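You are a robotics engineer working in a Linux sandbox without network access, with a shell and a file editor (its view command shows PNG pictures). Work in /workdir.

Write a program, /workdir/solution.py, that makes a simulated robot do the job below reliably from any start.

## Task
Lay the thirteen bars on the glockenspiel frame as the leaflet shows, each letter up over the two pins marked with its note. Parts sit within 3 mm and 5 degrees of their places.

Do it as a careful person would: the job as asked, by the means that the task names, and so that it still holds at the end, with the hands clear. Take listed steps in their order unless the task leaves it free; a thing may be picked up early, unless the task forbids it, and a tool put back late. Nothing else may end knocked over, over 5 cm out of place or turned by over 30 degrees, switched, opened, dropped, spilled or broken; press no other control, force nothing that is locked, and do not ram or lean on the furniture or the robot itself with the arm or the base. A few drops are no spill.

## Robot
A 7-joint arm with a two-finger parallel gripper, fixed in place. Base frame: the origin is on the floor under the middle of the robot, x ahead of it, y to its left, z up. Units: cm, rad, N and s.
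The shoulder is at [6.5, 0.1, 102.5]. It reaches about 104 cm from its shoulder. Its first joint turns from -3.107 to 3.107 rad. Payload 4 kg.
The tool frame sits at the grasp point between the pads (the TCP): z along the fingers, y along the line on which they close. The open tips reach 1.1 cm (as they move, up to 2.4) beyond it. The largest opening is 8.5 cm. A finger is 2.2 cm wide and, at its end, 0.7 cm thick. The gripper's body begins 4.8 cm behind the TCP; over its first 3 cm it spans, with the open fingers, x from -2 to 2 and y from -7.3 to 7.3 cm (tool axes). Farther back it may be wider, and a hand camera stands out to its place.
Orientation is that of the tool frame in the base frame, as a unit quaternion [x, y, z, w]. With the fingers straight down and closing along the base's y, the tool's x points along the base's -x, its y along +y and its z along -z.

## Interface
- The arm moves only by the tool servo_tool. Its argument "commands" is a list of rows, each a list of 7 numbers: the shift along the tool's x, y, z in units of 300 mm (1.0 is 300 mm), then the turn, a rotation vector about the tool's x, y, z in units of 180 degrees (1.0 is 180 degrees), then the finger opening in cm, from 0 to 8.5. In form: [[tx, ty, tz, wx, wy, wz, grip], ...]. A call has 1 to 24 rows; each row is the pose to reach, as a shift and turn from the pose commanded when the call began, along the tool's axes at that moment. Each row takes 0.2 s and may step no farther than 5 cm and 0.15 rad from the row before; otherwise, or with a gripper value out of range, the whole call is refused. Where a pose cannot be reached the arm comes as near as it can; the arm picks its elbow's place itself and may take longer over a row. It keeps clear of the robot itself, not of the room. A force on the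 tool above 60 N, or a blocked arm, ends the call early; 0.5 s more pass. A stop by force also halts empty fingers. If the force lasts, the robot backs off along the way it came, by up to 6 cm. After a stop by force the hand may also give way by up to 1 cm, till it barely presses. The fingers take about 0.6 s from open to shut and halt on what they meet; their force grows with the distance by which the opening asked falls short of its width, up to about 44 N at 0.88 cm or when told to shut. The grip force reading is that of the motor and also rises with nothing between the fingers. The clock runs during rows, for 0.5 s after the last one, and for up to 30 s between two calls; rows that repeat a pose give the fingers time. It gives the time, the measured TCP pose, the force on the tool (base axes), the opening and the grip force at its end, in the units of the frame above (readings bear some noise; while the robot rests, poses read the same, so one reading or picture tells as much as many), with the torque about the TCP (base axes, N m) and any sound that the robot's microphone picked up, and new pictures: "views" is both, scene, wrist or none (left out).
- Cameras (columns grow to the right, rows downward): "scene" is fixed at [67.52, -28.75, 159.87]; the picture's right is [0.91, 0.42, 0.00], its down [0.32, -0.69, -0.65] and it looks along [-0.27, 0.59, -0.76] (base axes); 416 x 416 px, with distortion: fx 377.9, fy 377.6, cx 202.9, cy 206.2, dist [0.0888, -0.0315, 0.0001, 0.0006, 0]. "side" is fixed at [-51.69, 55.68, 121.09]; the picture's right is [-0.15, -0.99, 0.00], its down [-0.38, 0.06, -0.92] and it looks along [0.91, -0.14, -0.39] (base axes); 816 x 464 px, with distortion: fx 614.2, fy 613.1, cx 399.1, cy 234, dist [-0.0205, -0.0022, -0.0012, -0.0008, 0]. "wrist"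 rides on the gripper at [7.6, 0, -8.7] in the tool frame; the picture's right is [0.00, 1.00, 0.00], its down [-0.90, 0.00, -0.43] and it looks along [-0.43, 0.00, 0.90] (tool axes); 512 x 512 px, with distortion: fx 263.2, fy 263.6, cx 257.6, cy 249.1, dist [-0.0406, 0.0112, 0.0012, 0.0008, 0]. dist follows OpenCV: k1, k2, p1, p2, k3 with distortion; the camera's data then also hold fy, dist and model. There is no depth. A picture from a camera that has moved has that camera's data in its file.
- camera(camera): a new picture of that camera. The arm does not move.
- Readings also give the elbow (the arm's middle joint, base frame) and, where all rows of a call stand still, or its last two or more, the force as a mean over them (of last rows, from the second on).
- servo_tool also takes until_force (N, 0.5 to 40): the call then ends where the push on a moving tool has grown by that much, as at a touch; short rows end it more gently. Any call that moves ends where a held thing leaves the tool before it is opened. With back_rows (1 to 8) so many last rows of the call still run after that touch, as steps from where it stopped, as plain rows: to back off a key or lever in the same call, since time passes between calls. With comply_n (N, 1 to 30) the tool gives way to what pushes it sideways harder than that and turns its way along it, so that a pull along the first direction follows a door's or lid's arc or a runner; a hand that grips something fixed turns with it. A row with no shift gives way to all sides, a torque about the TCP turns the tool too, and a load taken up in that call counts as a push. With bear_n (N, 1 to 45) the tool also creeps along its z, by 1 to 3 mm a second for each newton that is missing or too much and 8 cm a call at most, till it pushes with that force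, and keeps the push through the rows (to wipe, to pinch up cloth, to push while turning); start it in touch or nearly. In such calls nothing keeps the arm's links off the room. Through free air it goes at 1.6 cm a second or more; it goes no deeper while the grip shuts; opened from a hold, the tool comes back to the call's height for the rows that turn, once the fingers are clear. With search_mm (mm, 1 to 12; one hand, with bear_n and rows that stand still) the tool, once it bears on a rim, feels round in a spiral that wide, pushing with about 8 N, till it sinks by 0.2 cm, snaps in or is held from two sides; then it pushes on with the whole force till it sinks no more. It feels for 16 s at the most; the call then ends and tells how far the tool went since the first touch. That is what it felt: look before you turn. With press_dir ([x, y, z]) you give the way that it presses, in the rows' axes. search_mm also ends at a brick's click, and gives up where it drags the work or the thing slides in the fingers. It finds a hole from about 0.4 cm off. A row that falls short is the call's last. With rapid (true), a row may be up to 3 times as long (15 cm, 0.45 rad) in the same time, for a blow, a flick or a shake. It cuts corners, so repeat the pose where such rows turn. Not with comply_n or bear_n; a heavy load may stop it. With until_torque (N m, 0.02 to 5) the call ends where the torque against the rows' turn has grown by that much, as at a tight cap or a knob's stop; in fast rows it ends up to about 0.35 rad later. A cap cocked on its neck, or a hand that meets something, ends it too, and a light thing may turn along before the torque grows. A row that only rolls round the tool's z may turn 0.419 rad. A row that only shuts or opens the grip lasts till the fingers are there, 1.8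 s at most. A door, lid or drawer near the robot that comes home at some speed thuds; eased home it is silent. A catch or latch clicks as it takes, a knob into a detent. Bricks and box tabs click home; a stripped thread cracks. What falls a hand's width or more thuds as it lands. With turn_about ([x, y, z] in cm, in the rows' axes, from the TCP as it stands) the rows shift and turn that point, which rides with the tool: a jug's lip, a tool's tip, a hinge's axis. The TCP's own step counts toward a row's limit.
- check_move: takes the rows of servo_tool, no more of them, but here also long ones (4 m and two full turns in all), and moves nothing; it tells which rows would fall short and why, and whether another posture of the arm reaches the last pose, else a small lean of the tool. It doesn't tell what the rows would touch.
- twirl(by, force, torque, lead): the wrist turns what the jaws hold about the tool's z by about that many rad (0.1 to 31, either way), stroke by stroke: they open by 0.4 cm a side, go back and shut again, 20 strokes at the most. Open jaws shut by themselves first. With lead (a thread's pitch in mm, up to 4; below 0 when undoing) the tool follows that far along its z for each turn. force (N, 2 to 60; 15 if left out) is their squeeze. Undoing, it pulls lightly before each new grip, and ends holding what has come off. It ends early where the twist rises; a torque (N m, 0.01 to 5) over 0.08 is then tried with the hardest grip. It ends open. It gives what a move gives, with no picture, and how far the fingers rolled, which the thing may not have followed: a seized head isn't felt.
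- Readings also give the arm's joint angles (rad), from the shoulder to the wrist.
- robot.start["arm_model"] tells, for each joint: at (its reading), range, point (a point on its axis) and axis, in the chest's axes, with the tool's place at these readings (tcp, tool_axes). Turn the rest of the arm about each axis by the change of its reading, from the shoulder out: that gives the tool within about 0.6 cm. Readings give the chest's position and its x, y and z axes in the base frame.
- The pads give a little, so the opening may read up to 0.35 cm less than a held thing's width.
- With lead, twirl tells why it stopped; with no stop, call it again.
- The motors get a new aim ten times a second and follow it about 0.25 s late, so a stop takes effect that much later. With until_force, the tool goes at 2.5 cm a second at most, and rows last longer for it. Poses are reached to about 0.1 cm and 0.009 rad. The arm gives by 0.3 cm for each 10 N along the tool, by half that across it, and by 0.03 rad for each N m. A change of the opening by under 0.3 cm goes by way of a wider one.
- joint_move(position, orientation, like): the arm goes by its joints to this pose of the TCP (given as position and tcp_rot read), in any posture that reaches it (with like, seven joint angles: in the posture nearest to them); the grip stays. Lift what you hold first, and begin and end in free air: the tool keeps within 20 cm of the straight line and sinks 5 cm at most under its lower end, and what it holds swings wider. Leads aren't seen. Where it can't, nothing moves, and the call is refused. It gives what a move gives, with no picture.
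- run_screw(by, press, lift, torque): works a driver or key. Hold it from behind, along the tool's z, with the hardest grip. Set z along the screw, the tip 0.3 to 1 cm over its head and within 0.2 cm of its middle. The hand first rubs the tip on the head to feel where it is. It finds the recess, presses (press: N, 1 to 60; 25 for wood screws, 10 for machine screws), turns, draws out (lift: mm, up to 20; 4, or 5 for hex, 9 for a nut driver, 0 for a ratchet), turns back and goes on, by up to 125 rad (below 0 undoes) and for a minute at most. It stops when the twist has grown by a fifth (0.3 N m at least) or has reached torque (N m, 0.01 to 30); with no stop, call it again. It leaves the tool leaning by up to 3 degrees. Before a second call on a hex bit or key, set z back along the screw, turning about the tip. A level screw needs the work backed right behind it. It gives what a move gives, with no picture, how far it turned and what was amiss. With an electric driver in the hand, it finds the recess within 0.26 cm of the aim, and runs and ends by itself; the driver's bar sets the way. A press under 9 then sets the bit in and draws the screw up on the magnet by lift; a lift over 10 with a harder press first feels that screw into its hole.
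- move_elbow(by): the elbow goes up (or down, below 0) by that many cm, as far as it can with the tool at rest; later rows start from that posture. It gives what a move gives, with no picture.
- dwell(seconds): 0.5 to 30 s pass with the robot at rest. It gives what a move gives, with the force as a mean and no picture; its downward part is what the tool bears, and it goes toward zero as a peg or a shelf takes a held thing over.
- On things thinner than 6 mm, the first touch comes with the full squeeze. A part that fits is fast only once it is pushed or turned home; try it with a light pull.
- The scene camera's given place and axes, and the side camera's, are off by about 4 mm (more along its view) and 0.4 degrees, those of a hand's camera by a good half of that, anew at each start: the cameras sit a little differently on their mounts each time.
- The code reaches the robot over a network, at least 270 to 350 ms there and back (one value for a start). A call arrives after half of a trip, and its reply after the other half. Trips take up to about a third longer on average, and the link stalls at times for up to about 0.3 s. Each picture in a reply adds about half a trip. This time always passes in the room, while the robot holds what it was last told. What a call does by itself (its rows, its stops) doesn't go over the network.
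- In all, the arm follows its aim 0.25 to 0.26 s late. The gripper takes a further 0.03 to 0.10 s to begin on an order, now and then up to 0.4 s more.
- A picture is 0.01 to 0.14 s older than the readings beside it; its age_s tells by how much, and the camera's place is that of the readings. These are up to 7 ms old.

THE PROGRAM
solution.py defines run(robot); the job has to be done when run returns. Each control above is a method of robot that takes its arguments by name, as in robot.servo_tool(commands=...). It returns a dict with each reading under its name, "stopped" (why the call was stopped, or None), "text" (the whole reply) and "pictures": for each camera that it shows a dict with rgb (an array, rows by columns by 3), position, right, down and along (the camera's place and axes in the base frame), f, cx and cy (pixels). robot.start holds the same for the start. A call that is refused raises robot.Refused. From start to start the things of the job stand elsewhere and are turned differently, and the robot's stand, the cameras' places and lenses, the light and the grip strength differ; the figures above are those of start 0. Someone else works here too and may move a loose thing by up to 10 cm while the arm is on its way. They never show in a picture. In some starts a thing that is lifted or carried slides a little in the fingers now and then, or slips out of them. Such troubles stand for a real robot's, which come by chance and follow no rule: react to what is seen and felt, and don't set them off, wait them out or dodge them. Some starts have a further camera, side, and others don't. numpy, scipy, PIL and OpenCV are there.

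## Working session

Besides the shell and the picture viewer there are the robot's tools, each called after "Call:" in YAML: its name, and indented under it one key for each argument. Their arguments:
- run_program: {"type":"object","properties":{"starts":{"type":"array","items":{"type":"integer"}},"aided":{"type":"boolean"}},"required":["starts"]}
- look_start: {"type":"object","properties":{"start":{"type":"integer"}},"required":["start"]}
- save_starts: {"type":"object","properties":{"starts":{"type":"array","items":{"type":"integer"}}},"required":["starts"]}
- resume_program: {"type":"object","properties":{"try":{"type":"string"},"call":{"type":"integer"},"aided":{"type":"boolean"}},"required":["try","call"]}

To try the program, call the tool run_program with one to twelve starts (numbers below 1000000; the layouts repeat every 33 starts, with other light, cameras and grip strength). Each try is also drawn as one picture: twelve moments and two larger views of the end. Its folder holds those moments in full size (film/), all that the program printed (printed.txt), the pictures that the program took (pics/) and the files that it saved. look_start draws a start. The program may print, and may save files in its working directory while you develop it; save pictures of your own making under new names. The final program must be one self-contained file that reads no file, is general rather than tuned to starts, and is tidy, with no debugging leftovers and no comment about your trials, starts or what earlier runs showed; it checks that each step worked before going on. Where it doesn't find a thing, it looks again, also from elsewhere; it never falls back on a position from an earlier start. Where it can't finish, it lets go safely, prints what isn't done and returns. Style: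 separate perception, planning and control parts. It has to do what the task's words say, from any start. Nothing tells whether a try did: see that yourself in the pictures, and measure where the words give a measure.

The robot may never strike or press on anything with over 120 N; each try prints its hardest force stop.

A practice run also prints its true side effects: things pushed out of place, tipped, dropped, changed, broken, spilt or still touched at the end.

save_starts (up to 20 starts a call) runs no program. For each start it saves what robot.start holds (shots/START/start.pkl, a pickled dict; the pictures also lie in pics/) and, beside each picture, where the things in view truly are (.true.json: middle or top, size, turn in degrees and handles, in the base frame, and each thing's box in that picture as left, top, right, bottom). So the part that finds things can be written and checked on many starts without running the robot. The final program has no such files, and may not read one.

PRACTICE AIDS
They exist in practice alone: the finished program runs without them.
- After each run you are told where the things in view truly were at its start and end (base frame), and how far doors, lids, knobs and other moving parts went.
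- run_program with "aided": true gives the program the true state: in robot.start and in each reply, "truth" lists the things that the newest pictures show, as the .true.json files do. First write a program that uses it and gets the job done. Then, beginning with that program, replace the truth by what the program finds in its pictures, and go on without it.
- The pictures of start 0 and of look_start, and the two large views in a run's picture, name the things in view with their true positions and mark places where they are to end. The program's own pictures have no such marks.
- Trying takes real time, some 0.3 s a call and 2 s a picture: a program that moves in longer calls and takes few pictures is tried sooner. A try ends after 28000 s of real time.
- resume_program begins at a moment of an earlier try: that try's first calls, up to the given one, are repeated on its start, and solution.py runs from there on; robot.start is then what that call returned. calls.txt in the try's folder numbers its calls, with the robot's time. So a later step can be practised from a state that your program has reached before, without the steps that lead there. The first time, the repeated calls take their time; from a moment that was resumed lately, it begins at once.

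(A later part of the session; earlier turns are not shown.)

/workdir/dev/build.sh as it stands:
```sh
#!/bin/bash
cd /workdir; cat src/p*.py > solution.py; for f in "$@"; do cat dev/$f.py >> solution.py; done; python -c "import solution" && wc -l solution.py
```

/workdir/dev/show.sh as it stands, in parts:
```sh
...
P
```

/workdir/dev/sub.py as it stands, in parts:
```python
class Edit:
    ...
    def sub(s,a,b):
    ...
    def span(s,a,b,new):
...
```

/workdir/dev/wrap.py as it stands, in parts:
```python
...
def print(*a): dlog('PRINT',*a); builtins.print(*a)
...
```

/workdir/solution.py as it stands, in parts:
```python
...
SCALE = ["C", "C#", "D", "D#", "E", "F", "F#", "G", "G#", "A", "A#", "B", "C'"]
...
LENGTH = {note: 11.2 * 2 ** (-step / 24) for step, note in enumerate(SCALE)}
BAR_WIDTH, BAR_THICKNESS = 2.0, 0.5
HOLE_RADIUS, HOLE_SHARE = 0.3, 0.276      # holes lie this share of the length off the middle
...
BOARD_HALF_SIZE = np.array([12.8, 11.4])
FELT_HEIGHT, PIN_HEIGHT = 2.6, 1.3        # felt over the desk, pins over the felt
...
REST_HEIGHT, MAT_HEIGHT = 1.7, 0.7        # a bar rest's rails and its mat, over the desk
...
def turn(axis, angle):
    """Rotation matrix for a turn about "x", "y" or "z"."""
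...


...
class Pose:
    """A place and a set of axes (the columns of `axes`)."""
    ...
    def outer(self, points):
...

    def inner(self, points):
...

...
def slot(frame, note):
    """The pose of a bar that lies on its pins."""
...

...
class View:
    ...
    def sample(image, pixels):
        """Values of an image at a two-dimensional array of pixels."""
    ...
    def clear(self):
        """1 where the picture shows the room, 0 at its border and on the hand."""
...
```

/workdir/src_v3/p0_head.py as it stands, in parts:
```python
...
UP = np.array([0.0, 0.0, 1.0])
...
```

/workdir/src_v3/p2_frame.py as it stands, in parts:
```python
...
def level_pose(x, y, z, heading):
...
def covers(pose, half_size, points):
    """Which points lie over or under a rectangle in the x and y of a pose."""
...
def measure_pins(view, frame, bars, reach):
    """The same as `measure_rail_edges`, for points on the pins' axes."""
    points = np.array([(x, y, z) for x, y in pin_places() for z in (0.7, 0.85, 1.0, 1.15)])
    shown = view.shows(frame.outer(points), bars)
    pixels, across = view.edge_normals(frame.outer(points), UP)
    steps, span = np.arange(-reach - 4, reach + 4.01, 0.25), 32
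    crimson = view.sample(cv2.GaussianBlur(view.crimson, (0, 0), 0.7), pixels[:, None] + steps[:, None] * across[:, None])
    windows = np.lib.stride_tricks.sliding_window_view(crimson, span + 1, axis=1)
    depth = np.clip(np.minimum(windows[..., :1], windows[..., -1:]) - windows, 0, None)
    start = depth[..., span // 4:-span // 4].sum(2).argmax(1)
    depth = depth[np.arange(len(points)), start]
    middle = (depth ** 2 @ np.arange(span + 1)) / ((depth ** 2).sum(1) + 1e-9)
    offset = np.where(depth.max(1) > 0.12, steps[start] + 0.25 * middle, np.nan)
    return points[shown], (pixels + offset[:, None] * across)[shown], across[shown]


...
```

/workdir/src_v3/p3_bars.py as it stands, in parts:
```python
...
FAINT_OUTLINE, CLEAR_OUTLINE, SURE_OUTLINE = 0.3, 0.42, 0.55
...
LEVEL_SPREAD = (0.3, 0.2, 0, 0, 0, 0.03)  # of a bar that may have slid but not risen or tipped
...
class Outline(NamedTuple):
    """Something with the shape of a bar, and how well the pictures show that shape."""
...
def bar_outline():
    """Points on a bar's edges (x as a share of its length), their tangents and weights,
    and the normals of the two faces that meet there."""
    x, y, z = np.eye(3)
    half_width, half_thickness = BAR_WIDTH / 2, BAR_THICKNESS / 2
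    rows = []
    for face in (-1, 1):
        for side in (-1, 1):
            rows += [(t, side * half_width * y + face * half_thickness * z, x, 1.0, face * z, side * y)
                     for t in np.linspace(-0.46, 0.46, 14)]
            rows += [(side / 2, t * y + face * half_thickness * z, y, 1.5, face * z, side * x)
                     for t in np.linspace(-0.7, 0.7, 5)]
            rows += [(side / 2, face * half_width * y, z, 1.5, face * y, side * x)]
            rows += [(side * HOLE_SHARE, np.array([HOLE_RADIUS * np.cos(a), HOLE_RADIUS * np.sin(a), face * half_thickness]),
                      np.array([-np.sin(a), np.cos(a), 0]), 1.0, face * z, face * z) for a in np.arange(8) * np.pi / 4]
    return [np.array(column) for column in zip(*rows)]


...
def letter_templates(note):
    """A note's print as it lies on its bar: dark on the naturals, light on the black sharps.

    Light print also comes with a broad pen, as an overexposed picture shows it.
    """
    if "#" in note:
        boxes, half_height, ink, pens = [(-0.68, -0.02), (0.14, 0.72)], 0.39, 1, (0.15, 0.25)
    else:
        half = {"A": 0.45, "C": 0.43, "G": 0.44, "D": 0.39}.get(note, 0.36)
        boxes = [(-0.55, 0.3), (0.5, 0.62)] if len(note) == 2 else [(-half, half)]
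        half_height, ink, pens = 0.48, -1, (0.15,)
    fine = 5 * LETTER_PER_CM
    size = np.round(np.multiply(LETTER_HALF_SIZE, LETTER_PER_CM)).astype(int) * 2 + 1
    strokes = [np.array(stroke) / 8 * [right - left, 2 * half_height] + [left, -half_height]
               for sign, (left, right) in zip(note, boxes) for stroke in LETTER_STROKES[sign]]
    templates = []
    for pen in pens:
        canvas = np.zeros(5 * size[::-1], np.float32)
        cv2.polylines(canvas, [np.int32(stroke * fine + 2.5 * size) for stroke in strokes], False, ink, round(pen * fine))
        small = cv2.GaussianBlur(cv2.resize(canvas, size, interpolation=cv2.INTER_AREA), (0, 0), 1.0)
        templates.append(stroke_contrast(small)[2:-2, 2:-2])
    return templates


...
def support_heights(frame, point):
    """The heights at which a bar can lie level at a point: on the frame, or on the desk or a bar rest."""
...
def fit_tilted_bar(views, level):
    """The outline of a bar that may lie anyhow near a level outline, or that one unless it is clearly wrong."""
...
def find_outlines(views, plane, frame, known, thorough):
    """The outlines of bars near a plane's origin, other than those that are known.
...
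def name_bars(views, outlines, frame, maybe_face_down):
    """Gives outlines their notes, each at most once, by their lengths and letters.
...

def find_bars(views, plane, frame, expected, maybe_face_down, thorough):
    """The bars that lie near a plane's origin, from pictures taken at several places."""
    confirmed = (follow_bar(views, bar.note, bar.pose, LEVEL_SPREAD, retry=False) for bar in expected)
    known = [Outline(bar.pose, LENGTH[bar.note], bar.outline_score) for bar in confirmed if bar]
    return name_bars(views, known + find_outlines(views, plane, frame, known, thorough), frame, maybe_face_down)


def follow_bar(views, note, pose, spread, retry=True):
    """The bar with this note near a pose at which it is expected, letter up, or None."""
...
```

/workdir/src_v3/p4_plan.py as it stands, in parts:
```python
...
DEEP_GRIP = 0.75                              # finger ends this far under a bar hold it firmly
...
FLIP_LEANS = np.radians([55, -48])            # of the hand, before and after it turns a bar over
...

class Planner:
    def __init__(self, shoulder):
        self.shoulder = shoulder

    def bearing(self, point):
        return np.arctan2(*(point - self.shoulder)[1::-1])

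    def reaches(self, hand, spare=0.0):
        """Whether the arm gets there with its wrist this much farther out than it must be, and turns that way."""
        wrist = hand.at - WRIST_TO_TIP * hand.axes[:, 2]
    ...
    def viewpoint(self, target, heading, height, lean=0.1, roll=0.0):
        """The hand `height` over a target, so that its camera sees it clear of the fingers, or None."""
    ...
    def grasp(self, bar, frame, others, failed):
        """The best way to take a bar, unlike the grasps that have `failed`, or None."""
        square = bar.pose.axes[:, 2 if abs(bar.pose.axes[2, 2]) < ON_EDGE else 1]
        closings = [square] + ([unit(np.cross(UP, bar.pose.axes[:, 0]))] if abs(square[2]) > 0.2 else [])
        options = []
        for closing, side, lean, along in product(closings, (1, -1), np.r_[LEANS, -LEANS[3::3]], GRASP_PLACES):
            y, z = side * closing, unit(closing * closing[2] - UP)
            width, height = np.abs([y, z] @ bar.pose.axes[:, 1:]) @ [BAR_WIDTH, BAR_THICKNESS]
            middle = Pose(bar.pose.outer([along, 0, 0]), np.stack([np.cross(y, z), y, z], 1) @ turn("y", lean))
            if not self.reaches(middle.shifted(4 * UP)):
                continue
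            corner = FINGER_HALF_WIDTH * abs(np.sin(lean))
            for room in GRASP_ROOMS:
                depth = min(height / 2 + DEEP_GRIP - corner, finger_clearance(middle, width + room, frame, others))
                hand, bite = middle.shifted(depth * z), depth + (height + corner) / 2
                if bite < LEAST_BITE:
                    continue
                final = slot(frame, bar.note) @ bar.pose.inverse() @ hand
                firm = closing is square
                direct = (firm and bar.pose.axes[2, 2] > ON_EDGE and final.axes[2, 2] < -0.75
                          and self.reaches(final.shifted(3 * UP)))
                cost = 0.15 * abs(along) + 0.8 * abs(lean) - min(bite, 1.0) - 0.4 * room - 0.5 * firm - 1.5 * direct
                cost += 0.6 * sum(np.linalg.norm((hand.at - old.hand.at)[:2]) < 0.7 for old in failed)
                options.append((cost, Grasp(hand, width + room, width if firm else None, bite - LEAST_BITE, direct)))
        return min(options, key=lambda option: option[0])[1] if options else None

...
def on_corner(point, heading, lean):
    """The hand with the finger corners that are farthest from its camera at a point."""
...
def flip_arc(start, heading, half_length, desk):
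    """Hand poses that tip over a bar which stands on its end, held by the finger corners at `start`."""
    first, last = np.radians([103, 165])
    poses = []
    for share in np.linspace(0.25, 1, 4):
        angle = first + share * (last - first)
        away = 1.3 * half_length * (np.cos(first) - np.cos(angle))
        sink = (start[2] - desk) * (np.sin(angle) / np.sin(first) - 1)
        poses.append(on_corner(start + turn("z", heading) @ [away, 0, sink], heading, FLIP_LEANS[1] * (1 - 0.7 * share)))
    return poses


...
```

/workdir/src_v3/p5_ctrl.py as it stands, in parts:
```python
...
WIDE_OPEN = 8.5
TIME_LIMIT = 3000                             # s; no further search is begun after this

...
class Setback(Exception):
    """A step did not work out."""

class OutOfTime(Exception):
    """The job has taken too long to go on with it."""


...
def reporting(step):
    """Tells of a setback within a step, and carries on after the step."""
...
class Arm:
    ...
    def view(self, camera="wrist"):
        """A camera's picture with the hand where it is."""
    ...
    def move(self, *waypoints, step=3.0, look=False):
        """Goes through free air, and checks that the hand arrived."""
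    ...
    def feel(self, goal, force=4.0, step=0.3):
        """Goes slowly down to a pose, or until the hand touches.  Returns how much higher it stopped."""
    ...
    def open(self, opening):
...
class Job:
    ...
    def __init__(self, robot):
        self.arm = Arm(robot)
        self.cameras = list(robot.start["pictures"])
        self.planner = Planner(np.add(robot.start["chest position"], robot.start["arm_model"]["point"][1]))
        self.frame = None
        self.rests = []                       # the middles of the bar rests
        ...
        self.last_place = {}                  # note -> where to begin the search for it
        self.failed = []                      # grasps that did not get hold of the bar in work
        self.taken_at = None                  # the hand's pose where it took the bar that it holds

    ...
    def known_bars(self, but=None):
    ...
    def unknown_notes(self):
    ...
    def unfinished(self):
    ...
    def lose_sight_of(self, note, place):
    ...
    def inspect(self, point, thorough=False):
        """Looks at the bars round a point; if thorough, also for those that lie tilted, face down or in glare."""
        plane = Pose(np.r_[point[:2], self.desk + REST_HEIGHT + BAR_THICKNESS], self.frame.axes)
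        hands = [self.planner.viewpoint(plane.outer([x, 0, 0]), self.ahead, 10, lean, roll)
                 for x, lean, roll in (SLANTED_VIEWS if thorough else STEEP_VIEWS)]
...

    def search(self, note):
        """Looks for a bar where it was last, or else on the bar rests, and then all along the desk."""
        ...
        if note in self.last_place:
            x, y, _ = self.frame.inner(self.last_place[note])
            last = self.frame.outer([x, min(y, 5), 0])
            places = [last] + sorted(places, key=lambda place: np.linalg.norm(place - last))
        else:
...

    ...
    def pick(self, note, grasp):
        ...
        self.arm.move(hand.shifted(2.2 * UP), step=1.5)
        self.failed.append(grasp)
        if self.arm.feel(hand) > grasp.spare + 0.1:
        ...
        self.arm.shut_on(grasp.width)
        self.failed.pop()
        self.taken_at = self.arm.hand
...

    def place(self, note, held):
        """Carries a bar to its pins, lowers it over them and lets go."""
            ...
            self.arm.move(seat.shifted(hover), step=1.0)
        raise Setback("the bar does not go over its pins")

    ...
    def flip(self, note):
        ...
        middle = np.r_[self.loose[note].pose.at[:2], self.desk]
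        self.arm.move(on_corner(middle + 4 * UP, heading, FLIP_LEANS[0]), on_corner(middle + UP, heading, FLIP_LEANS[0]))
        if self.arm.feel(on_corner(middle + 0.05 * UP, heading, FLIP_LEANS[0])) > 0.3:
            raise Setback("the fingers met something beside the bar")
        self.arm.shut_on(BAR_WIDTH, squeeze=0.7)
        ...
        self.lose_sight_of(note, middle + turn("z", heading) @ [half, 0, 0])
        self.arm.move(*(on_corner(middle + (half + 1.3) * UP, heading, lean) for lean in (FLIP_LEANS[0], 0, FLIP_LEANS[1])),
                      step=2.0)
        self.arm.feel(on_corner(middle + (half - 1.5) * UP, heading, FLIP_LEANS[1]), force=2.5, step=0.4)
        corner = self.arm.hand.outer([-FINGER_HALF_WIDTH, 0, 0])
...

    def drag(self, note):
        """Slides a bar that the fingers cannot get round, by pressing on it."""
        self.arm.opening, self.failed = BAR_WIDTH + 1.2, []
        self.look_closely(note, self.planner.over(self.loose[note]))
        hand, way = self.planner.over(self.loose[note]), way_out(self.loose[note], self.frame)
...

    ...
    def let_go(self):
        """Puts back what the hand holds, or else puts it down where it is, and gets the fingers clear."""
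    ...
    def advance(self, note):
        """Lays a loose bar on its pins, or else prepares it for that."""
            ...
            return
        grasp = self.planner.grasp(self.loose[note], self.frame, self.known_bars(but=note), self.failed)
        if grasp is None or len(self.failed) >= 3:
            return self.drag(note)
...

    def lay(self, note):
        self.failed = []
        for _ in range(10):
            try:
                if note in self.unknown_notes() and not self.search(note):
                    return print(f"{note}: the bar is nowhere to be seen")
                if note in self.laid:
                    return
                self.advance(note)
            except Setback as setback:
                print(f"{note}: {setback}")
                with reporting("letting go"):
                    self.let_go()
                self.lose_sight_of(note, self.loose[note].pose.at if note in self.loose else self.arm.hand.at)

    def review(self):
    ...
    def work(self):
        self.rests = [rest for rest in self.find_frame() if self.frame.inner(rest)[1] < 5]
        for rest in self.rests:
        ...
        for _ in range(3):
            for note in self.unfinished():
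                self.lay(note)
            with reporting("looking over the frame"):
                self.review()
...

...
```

View /workdir/runs/021_start44/film.png

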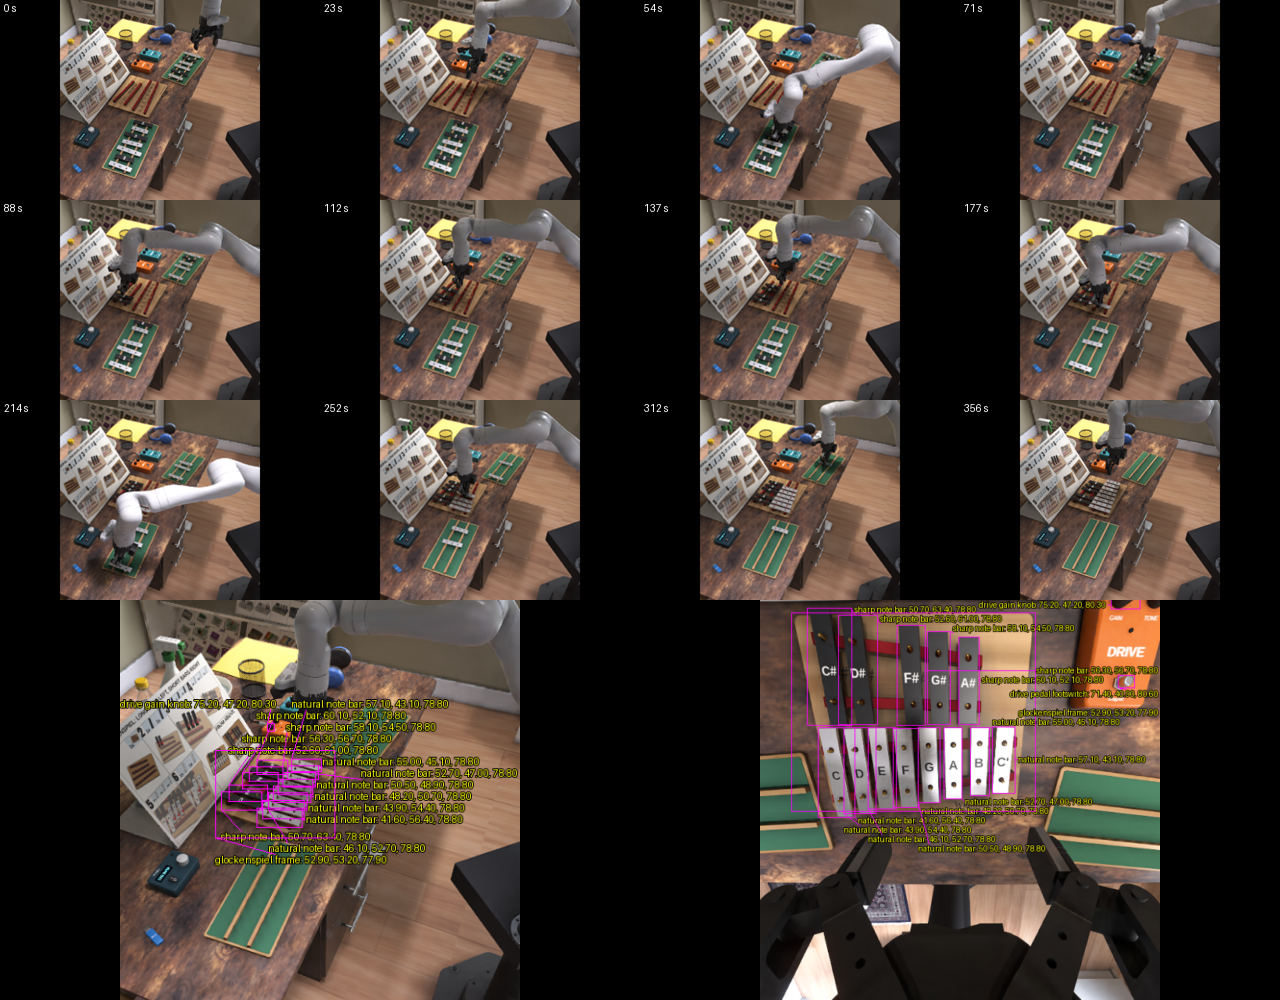

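```bash
cd /workdir; cat dev/sub.py; cat > /tmp/e1.py <<'EOF'
exec(open('/workdir/dev/sub.py').read())
with Edit('src/p2_frame.py') as e:
    e.sub('''    crimson = view.sample(cv2.GaussianBlur(view.crimson, (0, 0), 0.7), pixels[:, None] + steps[:, None] * across[:, None])
''','''    lines = pixels[:, None] + steps[:, None] * across[:, None]
    crimson = view.sample(cv2.GaussianBlur(view.crimson, (0, 0), 0.7), lines)
''')
with Edit('src/p3_bars.py') as e:
    e.sub('''            rows += [(side * HOLE_SHARE, np.array([HOLE_RADIUS * np.cos(a), HOLE_RADIUS * np.sin(a), face * half_thickness]),
                      np.array([-np.sin(a), np.cos(a), 0]), 1.0, face * z, face * z) for a in np.arange(8) * np.pi / 4]
''','''            rows += [(side * HOLE_SHARE, turn("z", angle) @ [HOLE_RADIUS, 0, face * half_thickness],
                      turn("z", angle) @ y, 1.0, face * z, face * z) for angle in np.arange(8) * np.pi / 4]
''')
    e.sub('''        cv2.polylines(canvas, [np.int32(stroke * fine + 2.5 * size) for stroke in strokes], False, ink, round(pen * fine))
''','''        lines = [np.int32(stroke * fine + 2.5 * size) for stroke in strokes]
        cv2.polylines(canvas, lines, False, ink, round(pen * fine))
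''')
    e.sub('''def find_bars(views, plane, frame, expected, maybe_face_down, thorough):
    """The bars that lie near a plane's origin, from pictures taken at several places."""
    confirmed = (follow_bar(views, bar.note, bar.pose, LEVEL_SPREAD, retry=False) for bar in expected)
    known = [Outline(bar.pose, LENGTH[bar.note], bar.outline_score) for bar in confirmed if bar]
    return name_bars(views, known + find_outlines(views, plane, frame, known, thorough), frame, maybe_face_down)
''','''def find_bars(views, plane, frame, expected, doubted, thorough):
    """The bars that lie near a plane's origin, from pictures taken at several places.

    `expected` are bars as they probably lie; those with `doubted` notes may lie anyhow.
    """
    known = []
    for bar in filter(None, (follow_bar(views, bar.note, bar.pose, LEVEL_SPREAD, retry=False) for bar in expected)):
        outline = Outline(bar.pose, LENGTH[bar.note], bar.outline_score)
        unsure = bar.note in doubted and outline.score < SURE_OUTLINE
        known.append(fit_tilted_bar(views, outline) if unsure else outline)
    return name_bars(views, known + find_outlines(views, plane, frame, known, thorough), frame, doubted)
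''')
with Edit('src/p4_plan.py') as e:
    e.sub('''class Planner:
''','''def may_be_stacked(bar, frame):
    """Whether a bar lies at the height at which it would lie on top of another."""
    gaps = bar.pose.at[2] - BAR_THICKNESS / 2 - support_heights(frame, bar.pose.at)
    return abs(bar.pose.axes[2, 2]) > 0.98 and bool((np.abs(gaps - BAR_THICKNESS - 0.05) < 0.25).any())


def obstruction(bar, frame):
    """How high over the desk a loose bar lies on the frame; 0 if it lies elsewhere."""
    on_frame = covers(frame, BOARD_HALF_SIZE + 1, bar.pose.at)
    return bar.pose.at[2] - frame.at[2] + FELT_HEIGHT if on_frame else 0.0


class Planner:
''')
    e.sub('''        options = []
        for closing''','''        below = 0.0 if may_be_stacked(bar, frame) else DEEP_GRIP
        options = []
        for closing''')
    e.sub('height / 2 + DEEP_GRIP - corner','height / 2 + below - corner')
with Edit('src/p5_ctrl.py') as e:
    e.sub('''TIME_LIMIT = 3000 ''','''STEPS_PER_BAR = 10                            # in one round over all bars
TIME_LIMIT = 3000 ''')
    e.sub('''class OutOfTime(''','''class Blocked(Setback):
    """Something keeps a bar from going over its pins."""


class OutOfTime(''')
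    e.sub('''        self.failed = []                      # grasps that did not get hold of the bar in work
''','''        self.failed = {n: [] for n in SCALE}  # note -> grasps that did not get hold of its bar
''')
    e.sub('''        plane = Pose(np.r_[point[:2], self.desk + REST_HEIGHT + BAR_THICKNESS], self.frame.axes)
        hands = [self.planner.viewpoint(plane.outer([x, 0, 0])''','''        right, back, _ = self.frame.inner(point)
        plane = self.frame @ level_pose(right, min(back, FARTHEST_LOOK), REST_HEIGHT + BAR_THICKNESS - FELT_HEIGHT, 0)
        hands = [self.planner.viewpoint(plane.outer([x, 0, 0])''')
    e.sub('''            x, y, _ = self.frame.inner(self.last_place[note])
            last = self.frame.outer([x, min(y, 5), 0])
''','''            last = self.last_place[note]
''')
    e.sub('''STEPS_PER_BAR = 10 ''','''FARTHEST_LOOK = 5                             # in the frame's y; the leaflet stands behind the frame
STEPS_PER_BAR = 10 ''')
    e.sub('self.frame.inner(rest)[1] < 5]','self.frame.inner(rest)[1] < FARTHEST_LOOK]')
    e.sub('self.failed.append(grasp)','self.failed[note].append(grasp)')
    e.sub('self.failed.pop()','self.failed[note].clear()')
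    e.sub('raise Setback("the bar does not go over its pins")','raise Blocked("the bar does not go over its pins")')
    e.sub('''        self.arm.opening, self.failed = BAR_WIDTH + 1.2, []
''','''        self.failed[note].clear()
        self.arm.opening = BAR_WIDTH + 1.2
''')
    e.sub('self.known_bars(but=note), self.failed)','self.known_bars(but=note), self.failed[note])')
    e.sub('len(self.failed) >= 3','len(self.failed[note]) >= 3')
    e.sub('''    def lay(self, note):
        self.failed = []
        for _ in range(10):
            try:
                if note in self.unknown_notes() and not self.search(note):
                    return print(f"{note}: the bar is nowhere to be seen")
                if note in self.laid:
                    return
                self.advance(note)
            except Setback as setback:
                print(f"{note}: {setback}")
                with reporting("letting go"):
                    self.let_go()
                self.lose_sight_of(note, self.loose[note].pose.at if note in self.loose else self.arm.hand.at)
''','''    def recover(self, note, setback):
        """Gets the hand free after a setback with a bar, which will then be searched for."""
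        print(f"{note}: {setback}")
        with reporting("letting go"):
            self.let_go()
        self.lose_sight_of(note, self.loose[note].pose.at if note in self.loose else self.arm.hand.at)
        if isinstance(setback, Blocked):
            with reporting("looking at the pins"):
                self.inspect(slot(self.frame, note).at, thorough=True)

    def lay_bars(self):
        """Works through the bars in the leaflet's order, but first through those that lie loose on the frame."""
        steps = dict.fromkeys(SCALE, STEPS_PER_BAR)
        while notes := [note for note in self.unfinished() if steps[note]]:
            note = max(notes, key=lambda note: obstruction(self.loose[note], self.frame) if note in self.loose else 0)
            steps[note] -= 1
            if note in self.unknown_notes() and not self.search(note):
                print(f"{note}: the bar is nowhere to be seen")
                steps[note] = 0
            elif note in self.loose:
                try:
                    self.advance(note)
                except Setback as setback:
                    self.recover(note, setback)
''')
    e.sub('''            for note in self.unfinished():
                self.lay(note)
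''','''            self.lay_bars()
''')
EOF
python /tmp/e1.py; dev/build.sh; awk 'length>120{print FILENAME": "FNR}' src/*.py; python -m pyflakes solution.py; python --version
python - <<'EOF'
import ast,re,collections
s=open('/workdir/solution.py').read(); t=ast.parse(s)
names=set()
for n in ast.walk(t):
    if isinstance(n,(ast.FunctionDef,ast.ClassDef)): names.add(n.name)
    if isinstance(n,ast.Name) and isinstance(n.ctx,ast.Store): names.add(n.id)
    if isinstance(n,ast.arg): names.add(n.arg)
    if isinstance(n,ast.alias): names.add(n.asname or n.name)
for n in names:
    if len(re.findall(r'\b'+n+r'\b',s))<2: print('unused',n)
EOF
```

```text
class Edit:
    def __init__(s,f): s.f='/workdir/'+f; s.s=open(s.f).read()
    def __enter__(s): return s
    def __exit__(s,t,*a):
        if t is None: open(s.f,'w').write(s.s); print('wrote',s.f)
    def sub(s,a,b):
        assert s.s.count(a)==1,(s.s.count(a),a); s.s=s.s.replace(a,b)
    def span(s,a,b,new):
        assert s.s.count(a)==1,(s.s.count(a),a); i=s.s.index(a); j=s.s.index(b,i); s.s=s.s[:i]+new+s.s[j:]
wrote /workdir/src/p2_frame.py
wrote /workdir/src/p3_bars.py
wrote /workdir/src/p4_plan.py
wrote /workdir/src/p5_ctrl.py
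1416 solution.py
src/p4_plan.py: 162
src/p5_ctrl.py: 402
src/p5_ctrl.py: 408
Python 3.13.15
unused __matmul__
python3.13: No module named pyflakes
```

```bash
cd /workdir; cat > /tmp/e2.py <<'EOF'
exec(open('/workdir/dev/sub.py').read())
with Edit('src/p4_plan.py') as e:
    e.span('def obstruction(','class Planner','''def obstruction(place, frame):
    """How much a bar at a place is in the way: its height over the desk if it is on the frame, or else 0."""
    on_frame = place is not None and covers(frame, BOARD_HALF_SIZE + 1, place)
    return place[2] - frame.at[2] + FELT_HEIGHT if on_frame else 0.0


''')
    e.sub('''        poses.append(on_corner(start + turn("z", heading) @ [away, 0, sink], heading, FLIP_LEANS[1] * (1 - 0.7 * share)))
''','''        lean = FLIP_LEANS[1] * (1 - 0.7 * share)
        poses.append(on_corner(start + turn("z", heading) @ [away, 0, sink], heading, lean))
''')
with Edit('src/p5_ctrl.py') as e:
    e.sub('obstruction(self.loose[note], self.frame) if note in self.loose else 0)','obstruction(self.last_place.get(note), self.frame))')
    e.sub('''        self.arm.move(on_corner(middle + 4 * UP, heading, FLIP_LEANS[0]), on_corner(middle + UP, heading, FLIP_LEANS[0]))
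        if self.arm.feel(on_corner(middle + 0.05 * UP, heading, FLIP_LEANS[0])) > 0.3:
''','''        before, after = FLIP_LEANS
        self.arm.move(*(on_corner(middle + height * UP, heading, before) for height in (4, 1)))
        if self.arm.feel(on_corner(middle + 0.05 * UP, heading, before)) > 0.3:
''')
    e.sub('''for lean in (FLIP_LEANS[0], 0, FLIP_LEANS[1])),
                      step=2.0)
        self.arm.feel(on_corner(middle + (half - 1.5) * UP, heading, FLIP_LEANS[1]), force''','''for lean in (before, 0, after)), step=2.0)
        self.arm.feel(on_corner(middle + (half - 1.5) * UP, heading, after), force''')
EOF
python /tmp/e2.py; dev/build.sh wrap drop; awk 'length>120{print FILENAME": "FNR}' src/*.py
```

```text
wrote /workdir/src/p4_plan.py
wrote /workdir/src/p5_ctrl.py
1495 solution.py
```

Call:
run_program:
  starts: [53,41]
  aided: true

```text
start 53: the program ran to its end; ended at 888 s after 296 calls; force stops 0; side effects: none; picture: runs/022_start53/film.png
truly, at the start (base frame, cm): natural note bar middle [0.6, 65.6, 77.9], turned -31.0 degrees; sharp note bar middle [7.8, 62.1, 77.9], turned -29.0 degrees; natural note bar middle [64.5, 8.8, 77.9], turned -40.0 degrees; sharp note bar middle [50.0, 20.6, 77.9], turned -39.0 degrees; natural note bar middle [-6.4, 69.7, 77.9], turned -31.0 degrees; natural note bar middle [53.9, 18.0, 77.9], turned -42.0 degrees; sharp note bar middle [14.7, 58.0, 77.9], turned -28.0 degrees; natural note bar middle [4.3, 64.0, 77.9], turned -26.0 degrees; sharp note bar middle [61.0, 11.8, 77.9], turned -43.0 degrees; natural note bar middle [46.4, 23.7, 77.9], turned -42.0 degrees; sharp note bar middle [-2.8, 67.8, 77.9], turned -28.0 degrees; natural note bar middle [57.5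, 14.9, 77.9], turned -39.0 degrees; natural note bar middle [11.2, 59.9, 77.9], turned -31.0 degrees; bar rest middle [4.3, 64.0, 76.8], turned -28.0 degrees
truly, at the end (base frame, cm): natural note bar middle [23.8, 53.1, 78.8], turned -45.0 degrees; sharp note bar middle [32.8, 60.0, 78.8], turned -45.0 degrees; natural note bar middle [25.9, 51.1, 78.8], turned -45.0 degrees; sharp note bar middle [34.8, 57.7, 78.8], turned -46.0 degrees; natural note bar middle [28.2, 49.4, 78.8], turned -45.0 degrees; natural note bar middle [30.5, 47.4, 78.8], turned -45.0 degrees; sharp note bar middle [38.5, 53.4, 78.8], turned -45.0 degrees; natural note bar middle [32.6, 45.5, 78.8], turned -45.0 degrees; sharp note bar middle [40.4, 51.2, 78.8], turned -46.0 degrees; natural note bar middle [34.9, 43.7, 78.8], turned -45.0 degrees; sharp note bar middle [42.3, 48.9, 78.8], turned -45.0 degrees; natural note bar middle [37.1, 41.8, 78.8], turned -44.0 degrees; natural note bar middle [39.2, 39.8, 78.8], turned -46.0 degrees; glockenspiel frame middle [35.0, 49.9, 77.9], turned -45.0 degrees; drive pedal footswitch middle [55.1, 36.1, 80.6], slid to -0.0 (shut 0.0, open 0.2); drive gain knob middle [58.0, 42.8, 80.3], turned to 135.0 degrees (shut 0.0, open 270.0)
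truly, parts that move: drive gain knob turns from 0 (shut) to 270 (open) degrees: 135 at the start, 135 to 135 on the way, 135 at the end; drive pedal footswitch slides from 0 (shut) to 2 (open) mm: -0 at the start, -0 to -0 on the way, -0 at the end; metronome switch turns from -12 (shut) to 12 (open) degrees: -12 at the start, -12 to -12 on the way, -12 at the end; tempo dial turns from 0 (shut) to 270 (open) degrees: 67.5 at the start, 67.5 to 67.5 on the way, 67.5 at the end; echo mix knob turns from 0 (shut) to 270 (open) degrees: 135 at the start, 135 to 135 on the way, 135 at the end; echo pedal footswitch slides from 0 (shut) to 2 (open) mm: -0 at the start, -0 to -0 on the way, -0 at the end; drive tone knob turns from 0 (shut) to 270 (open) degrees: 135 at the start, 135 to 135 on the way, 135 at the end
C#: the bar slipped out of the fingers
G#: the bar slipped out of the fingers
G#: the bar is not where it was
A#: the bar slipped out of the fingers
A#: the hand did not arrive: out of reach
A#: the bar slipped out of the fingers
A#: the fingers met something beside the bar
All thirteen bars lie on their pins.

start 41: the program ran to its end; ended at 1053 s after 334 calls; force stops 0; side effects: none; picture: runs/022_start41/film.png
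truly, at the start (base frame, cm): natural note bar middle [12.6, 52.2, 77.9], turned -45.0 degrees; sharp note bar middle [18.7, 46.9, 77.9], turned -44.0 degrees; natural note bar middle [73.6, -5.2, 77.9], turned -37.0 degrees; sharp note bar middle [58.3, 5.8, 77.9], turned -35.0 degrees; natural note bar middle [6.9, 57.9, 77.9], turned -45.0 degrees; natural note bar middle [62.4, 3.4, 77.9], turned -38.0 degrees; sharp note bar middle [24.4, 41.1, 77.9], turned -42.0 degrees; natural note bar middle [15.8, 49.6, 77.9], turned -41.0 degrees; sharp note bar middle [69.9, -2.4, 77.9], turned -40.0 degrees; natural note bar middle [54.6, 8.6, 77.9], turned -38.0 degrees; sharp note bar middle [9.9, 55.1, 77.9], turned -42.0 degrees; natural note bar middle [66.1, 0.5, 77.9], turned -35.0 degrees; natural note bar middle [21.5, 43.9, 77.9], turned -45.0 degrees; glockenspiel frame middle [49.5, 35.3, 77.9], turned -45.0 degrees; drive pedal footswitch middle [67.8, 23.2, 80.6], slid to -0.0 (shut 0.0, open 0.2); glockenspiel leaflet middle [61.2, 55.5, 89.3], turned -45.0 degrees
truly, at the end (base frame, cm): natural note bar middle [38.0, 38.7, 78.8], turned -46.0 degrees; sharp note bar middle [47.2, 45.9, 78.8], turned -45.0 degrees; natural note bar middle [40.3, 36.8, 78.8], turned -45.0 degrees; sharp note bar middle [49.0, 43.4, 78.8], turned -45.0 degrees; natural note bar middle [42.5, 35.2, 78.8], turned -45.0 degrees; natural note bar middle [44.7, 33.2, 78.8], turned -45.0 degrees; sharp note bar middle [52.8, 39.2, 78.8], turned -45.0 degrees; natural note bar middle [46.9, 31.4, 78.8], turned -45.0 degrees; sharp note bar middle [54.5, 36.9, 78.8], turned -45.0 degrees; natural note bar middle [49.0, 29.4, 78.8], turned -45.0 degrees; sharp note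 bar middle [56.5, 34.4, 78.8], turned -45.0 degrees; natural note bar middle [51.3, 27.6, 78.8], turned -45.0 degrees; natural note bar middle [53.5, 25.5, 78.8], turned -45.0 degrees; glockenspiel frame middle [49.3, 35.6, 77.9], turned -45.0 degrees; drive pedal footswitch middle [67.8, 23.2, 80.6], slid to -0.0 (shut 0.0, open 0.2); drive gain knob middle [71.7, 29.5, 80.3], turned to 135.0 degrees (shut 0.0, open 270.0)
truly, parts that move: drive pedal footswitch slides from 0 (shut) to 2 (open) mm: -0 at the start, -0 to -0 on the way, -0 at the end; drive gain knob turns from 0 (shut) to 270 (open) degrees: 135 at the start, 135 to 135 on the way, 135 at the end; echo pedal footswitch slides from 0 (shut) to 2 (open) mm: -0 at the start, -0 to -0 on the way, -0 at the end; metronome switch turns from -12 (shut) to 12 (open) degrees: -12 at the start, -12 to -12 on the way, -12 at the end; tempo dial turns from 0 (shut) to 270 (open) degrees: 67.5 at the start, 67.5 to 67.5 on the way, 67.5 at the end
C#: the bar slipped out of the fingers
D#: the bar slipped out of the fingers
D#: the bar slipped out of the fingers
A: the bar slipped out of the fingers
A: the fingers met something beside the bar
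A: the fingers met something beside the bar
Not done: these bars are not on their pins: C'
```

```bash
cd /workdir; dev/show.sh 022_start53 022_start41 | head -120
```

```text
== 022_start53
#9 find_bars -> 
#13 find_bars -> 
INJECT drop at row 9 of 14
#19 place FAILED the bar slipped out of the fingers
PRINT C#: the bar slipped out of the fingers
#24 find_bars -> 
#24 grasp -> G(P[25.49 53.08 78.32] [ 28.1 -21.  180. ] op3.2 sp0.71 True) t=83
#35 grasp -> G(P[49.95 20.72 76.94] [ 51.3   0.  180. ] op3.2 sp1.00 True) t=120
#52 find_bars -> 
#52 grasp -> G(P[14.8  58.04 76.94] [ 62.   0. 180.] op3.2 sp1.00 True) t=159
INJECT drop at row 13 of 20
#71 place FAILED the bar slipped out of the fingers
PRINT G#: the bar slipped out of the fingers
#77 find_bars -> 
#82 find_bars -> 
#87 find_bars -> [] t=275
#92 find_bars -> 
#97 find_bars -> 
        G# [33.25 35.2  77.44] h47 up1.00 o0.32 l0.71 | err [-0.15  0.5  -0.66] -88 tilt 91 t=332
#97 grasp -> G(P[33.25 35.2  77.27] [ 47.4  -3.  180. ] op3.2 sp0.20 True) t=332
#98 follow_bar G# -> None t=348
#98 pick FAILED the bar is not where it was
PRINT G#: the bar is not where it was
#104 find_bars -> 
        G# [33.47 34.79 78.18] h39 up-0.04 o0.54 l0.78 | err [0.07 0.09 0.08] -96 tilt 91 t=360
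#104 grasp -> G(P[33.45 34.82 77.35] [  39.4    0.  -177.8] op1.7 sp1.56 False) t=360
#106 bare_place -> P[23.92 38.44 75.99] [-45.2   0.    0. ] t=382
#115 set_down -> None t=402
#120 find_bars -> 
#120 grasp -> G(P[24.63 39.27 76.02] [133.7   0.  180. ] op3.2 sp0.22 True) t=416
#133 grasp -> G(P[-2.82 67.98 76.94] [ 62.6   0.  180. ] op3.2 sp1.00 True) t=459
INJECT drop at row 17 of 19
#139 place FAILED the bar slipped out of the fingers
PRINT A#: the bar slipped out of the fingers
#145 find_bars -> 
#145 grasp -> None t=490
   #149 advance/drag/feel STOP stopped in row 9: the force on the tool changed by as much a [48.72 43.26 78.88] [0.3, -0.5, 0.0] 0.02
#151 drag A# -> None t=516
#156 find_bars -> 
#156 grasp -> G(P[50.62 42.39 76.02] [ 49.4   0.  180. ] op3.2 sp0.22 True) t=529
#159 pick FAILED the hand did not arrive: out of reach
PRINT A#: the hand did not arrive: out of reach
#167 find_bars -> 
#167 grasp -> G(P[50.65 42.39 76.02] [ 49.5   0.  180. ] op3.2 sp0.22 True) t=568
INJECT drop at row 9 of 11
#173 place FAILED the bar slipped out of the fingers
PRINT A#: the bar slipped out of the fingers
#179 find_bars -> 
#179 grasp -> G(P[51.26 41.82 76.02] [ 62.7   0.  180. ] op3.2 sp0.22 True) t=610
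   #183 advance/pick/feel STOP stopped in row 5: the force on the tool changed by as much a [51.03 41.9  79.87] [-2.3, 0.9, 3.3] 3.44
#183 pick FAILED the fingers met something beside the bar
PRINT A#: the fingers met something beside the bar
#190 find_bars -> 
#190 grasp -> G(P[50.43 40.85 76.02] [ 59.3   0.  180. ] op3.2 sp0.22 True) t=648
#201 grasp -> G(P[ 0.6  65.76 76.94] [ 59.2   0.  180. ] op3.2 sp1.00 True) t=686
#213 grasp -> G(P[64.59  8.79 76.94] [ 49.6   0.  180. ] op3.2 sp1.00 True) t=711
PRINT All thirteen bars lie on their pins.
cpu 230.710325555
== 022_start41
#9 find_bars -> 
#12 find_bars -> 
#16 find_bars -> 
INJECT drop at row 9 of 15
#22 place FAILED the bar slipped out of the fingers
PRINT C#: the bar slipped out of the fingers
#27 find_bars -> 
#27 grasp -> G(P[39.73 37.77 77.82] [ 43.   0. 180.] op3.2 sp1.00 True) t=94
#40 grasp -> G(P[58.09  5.79 76.92] [ 55.3   0.  180. ] op3.2 sp1.00 True) t=132
INJECT drop at row 11 of 16
#46 place FAILED the bar slipped out of the fingers
PRINT D#: the bar slipped out of the fingers
#51 find_bars -> 
#51 grasp -> G(P[49.27 35.45 78.57] [ 84.3   0.  180. ] op2.6 sp0.25 True) t=160
INJECT drop at row 2 of 8
#57 place FAILED the bar slipped out of the fingers
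PRINT D#: the bar slipped out of the fingers
#62 find_bars -> 
        D# [48.4  39.25 78.82] h85 up-1.00 o0.59 l0.17 | err [-0.1   0.05  0.02] -180 tilt 180 t=198
#63 grasp -> G(P[48.37 39.2  78.4 ] [ 85.2  27.  180. ] op3.2 sp0.67 False) t=218
#65 bare_place -> P[34.37 27.8  75.97] [-44.9   0.    0. ] t=223
   #68 rearrange/pick/feel STOP stopped in row 8: the force on the tool changed by as much a [48.39 40.31 80.61] [0.3, 0.9, 0.4] 3.2
#74 set_down -> None t=245
#79 find_bars -> 
        D# [34.18 27.87 76.22] h-44 up-1.00 o0.36 l0.36 | err [-0.12  0.07  0.02] -180 tilt 180 t=259
#80 grasp -> G(P[34.27 27.87 76.  ] [-43.8   0.  180. ] op3.2 sp0.22 False) t=281
#82 bare_place -> P[34.37 27.8  75.97] [-44.9   0.    0. ] t=287
   #88 rearrange/flip/feel STOP stopped in row 5: the force on the tool changed by as much a [32.39 29.67 81.89] [0.0, -1.3, 0.2] 2.01
#91 flip D# -> None t=312
#96 find_bars -> 
#96 grasp -> G(P[30.74 31.2  76.  ] [135.9   0.  180. ] op3.2 sp0.22 True) t=328
#193 follow_bar F -> None t=550
#198 find_bars -> 
#203 find_bars -> 
#208 find_bars -> 
#221 follow_bar G -> None t=660
#226 find_bars -> 
INJECT drop at row 4 of 10
#232 place FAILED the bar slipped out of the fingers
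PRINT A: the bar slipped out of the fingers
#237 find_bars -> 
#237 grasp -> G(P[54.87 17.22 76.  ] [ 67.2   0.  180. ] op3.2 sp0.22 True) t=709
   #240 advance/pick/feel STOP stopped in row 8: the force on the tool changed by as much a [54.94 17.22 79.13] [-0.3, -0.1, 0.1] 3.15
#240 pick FAILED the fingers met something beside the bar
PRINT A: the fingers met something beside the bar
#247 find_bars -> 
#247 grasp -> G(P[54.35 16.2  76.  ] [ 66.8   0.  180. ] op3.2 sp0.22 True) t=742
   #250 advance/pick/feel STOP stopped in row 7: the force on the tool changed by as much a [54.52 16.23 79.11] [-0.2, 0.6, 0.4] 3.24
#250 pick FAILED the fingers met something beside the bar
PRINT A: the fingers met something beside the bar
#257 find_bars -> 
#257 grasp -> G(P[55.3  18.39 76.  ] [ 66.9   0.  180. ] op3.2 sp0.22 True) t=782
#268 follow_bar A -> None t=821
#273 find_bars -> 
#273 grasp -> G(P[66.14  0.47 76.92] [ 54.5   0.  180. ] op3.2 sp1.00 True) t=833
#284 follow_bar B -> None t=867
#289 find_bars -> 
#289 grasp -> G(P[21.51 43.83 76.92] [ 44.5   0.  180. ] op3.2 sp1.00 True) t=879
#302 follow_bar C' -> None t=917
#307 find_bars -> 
```

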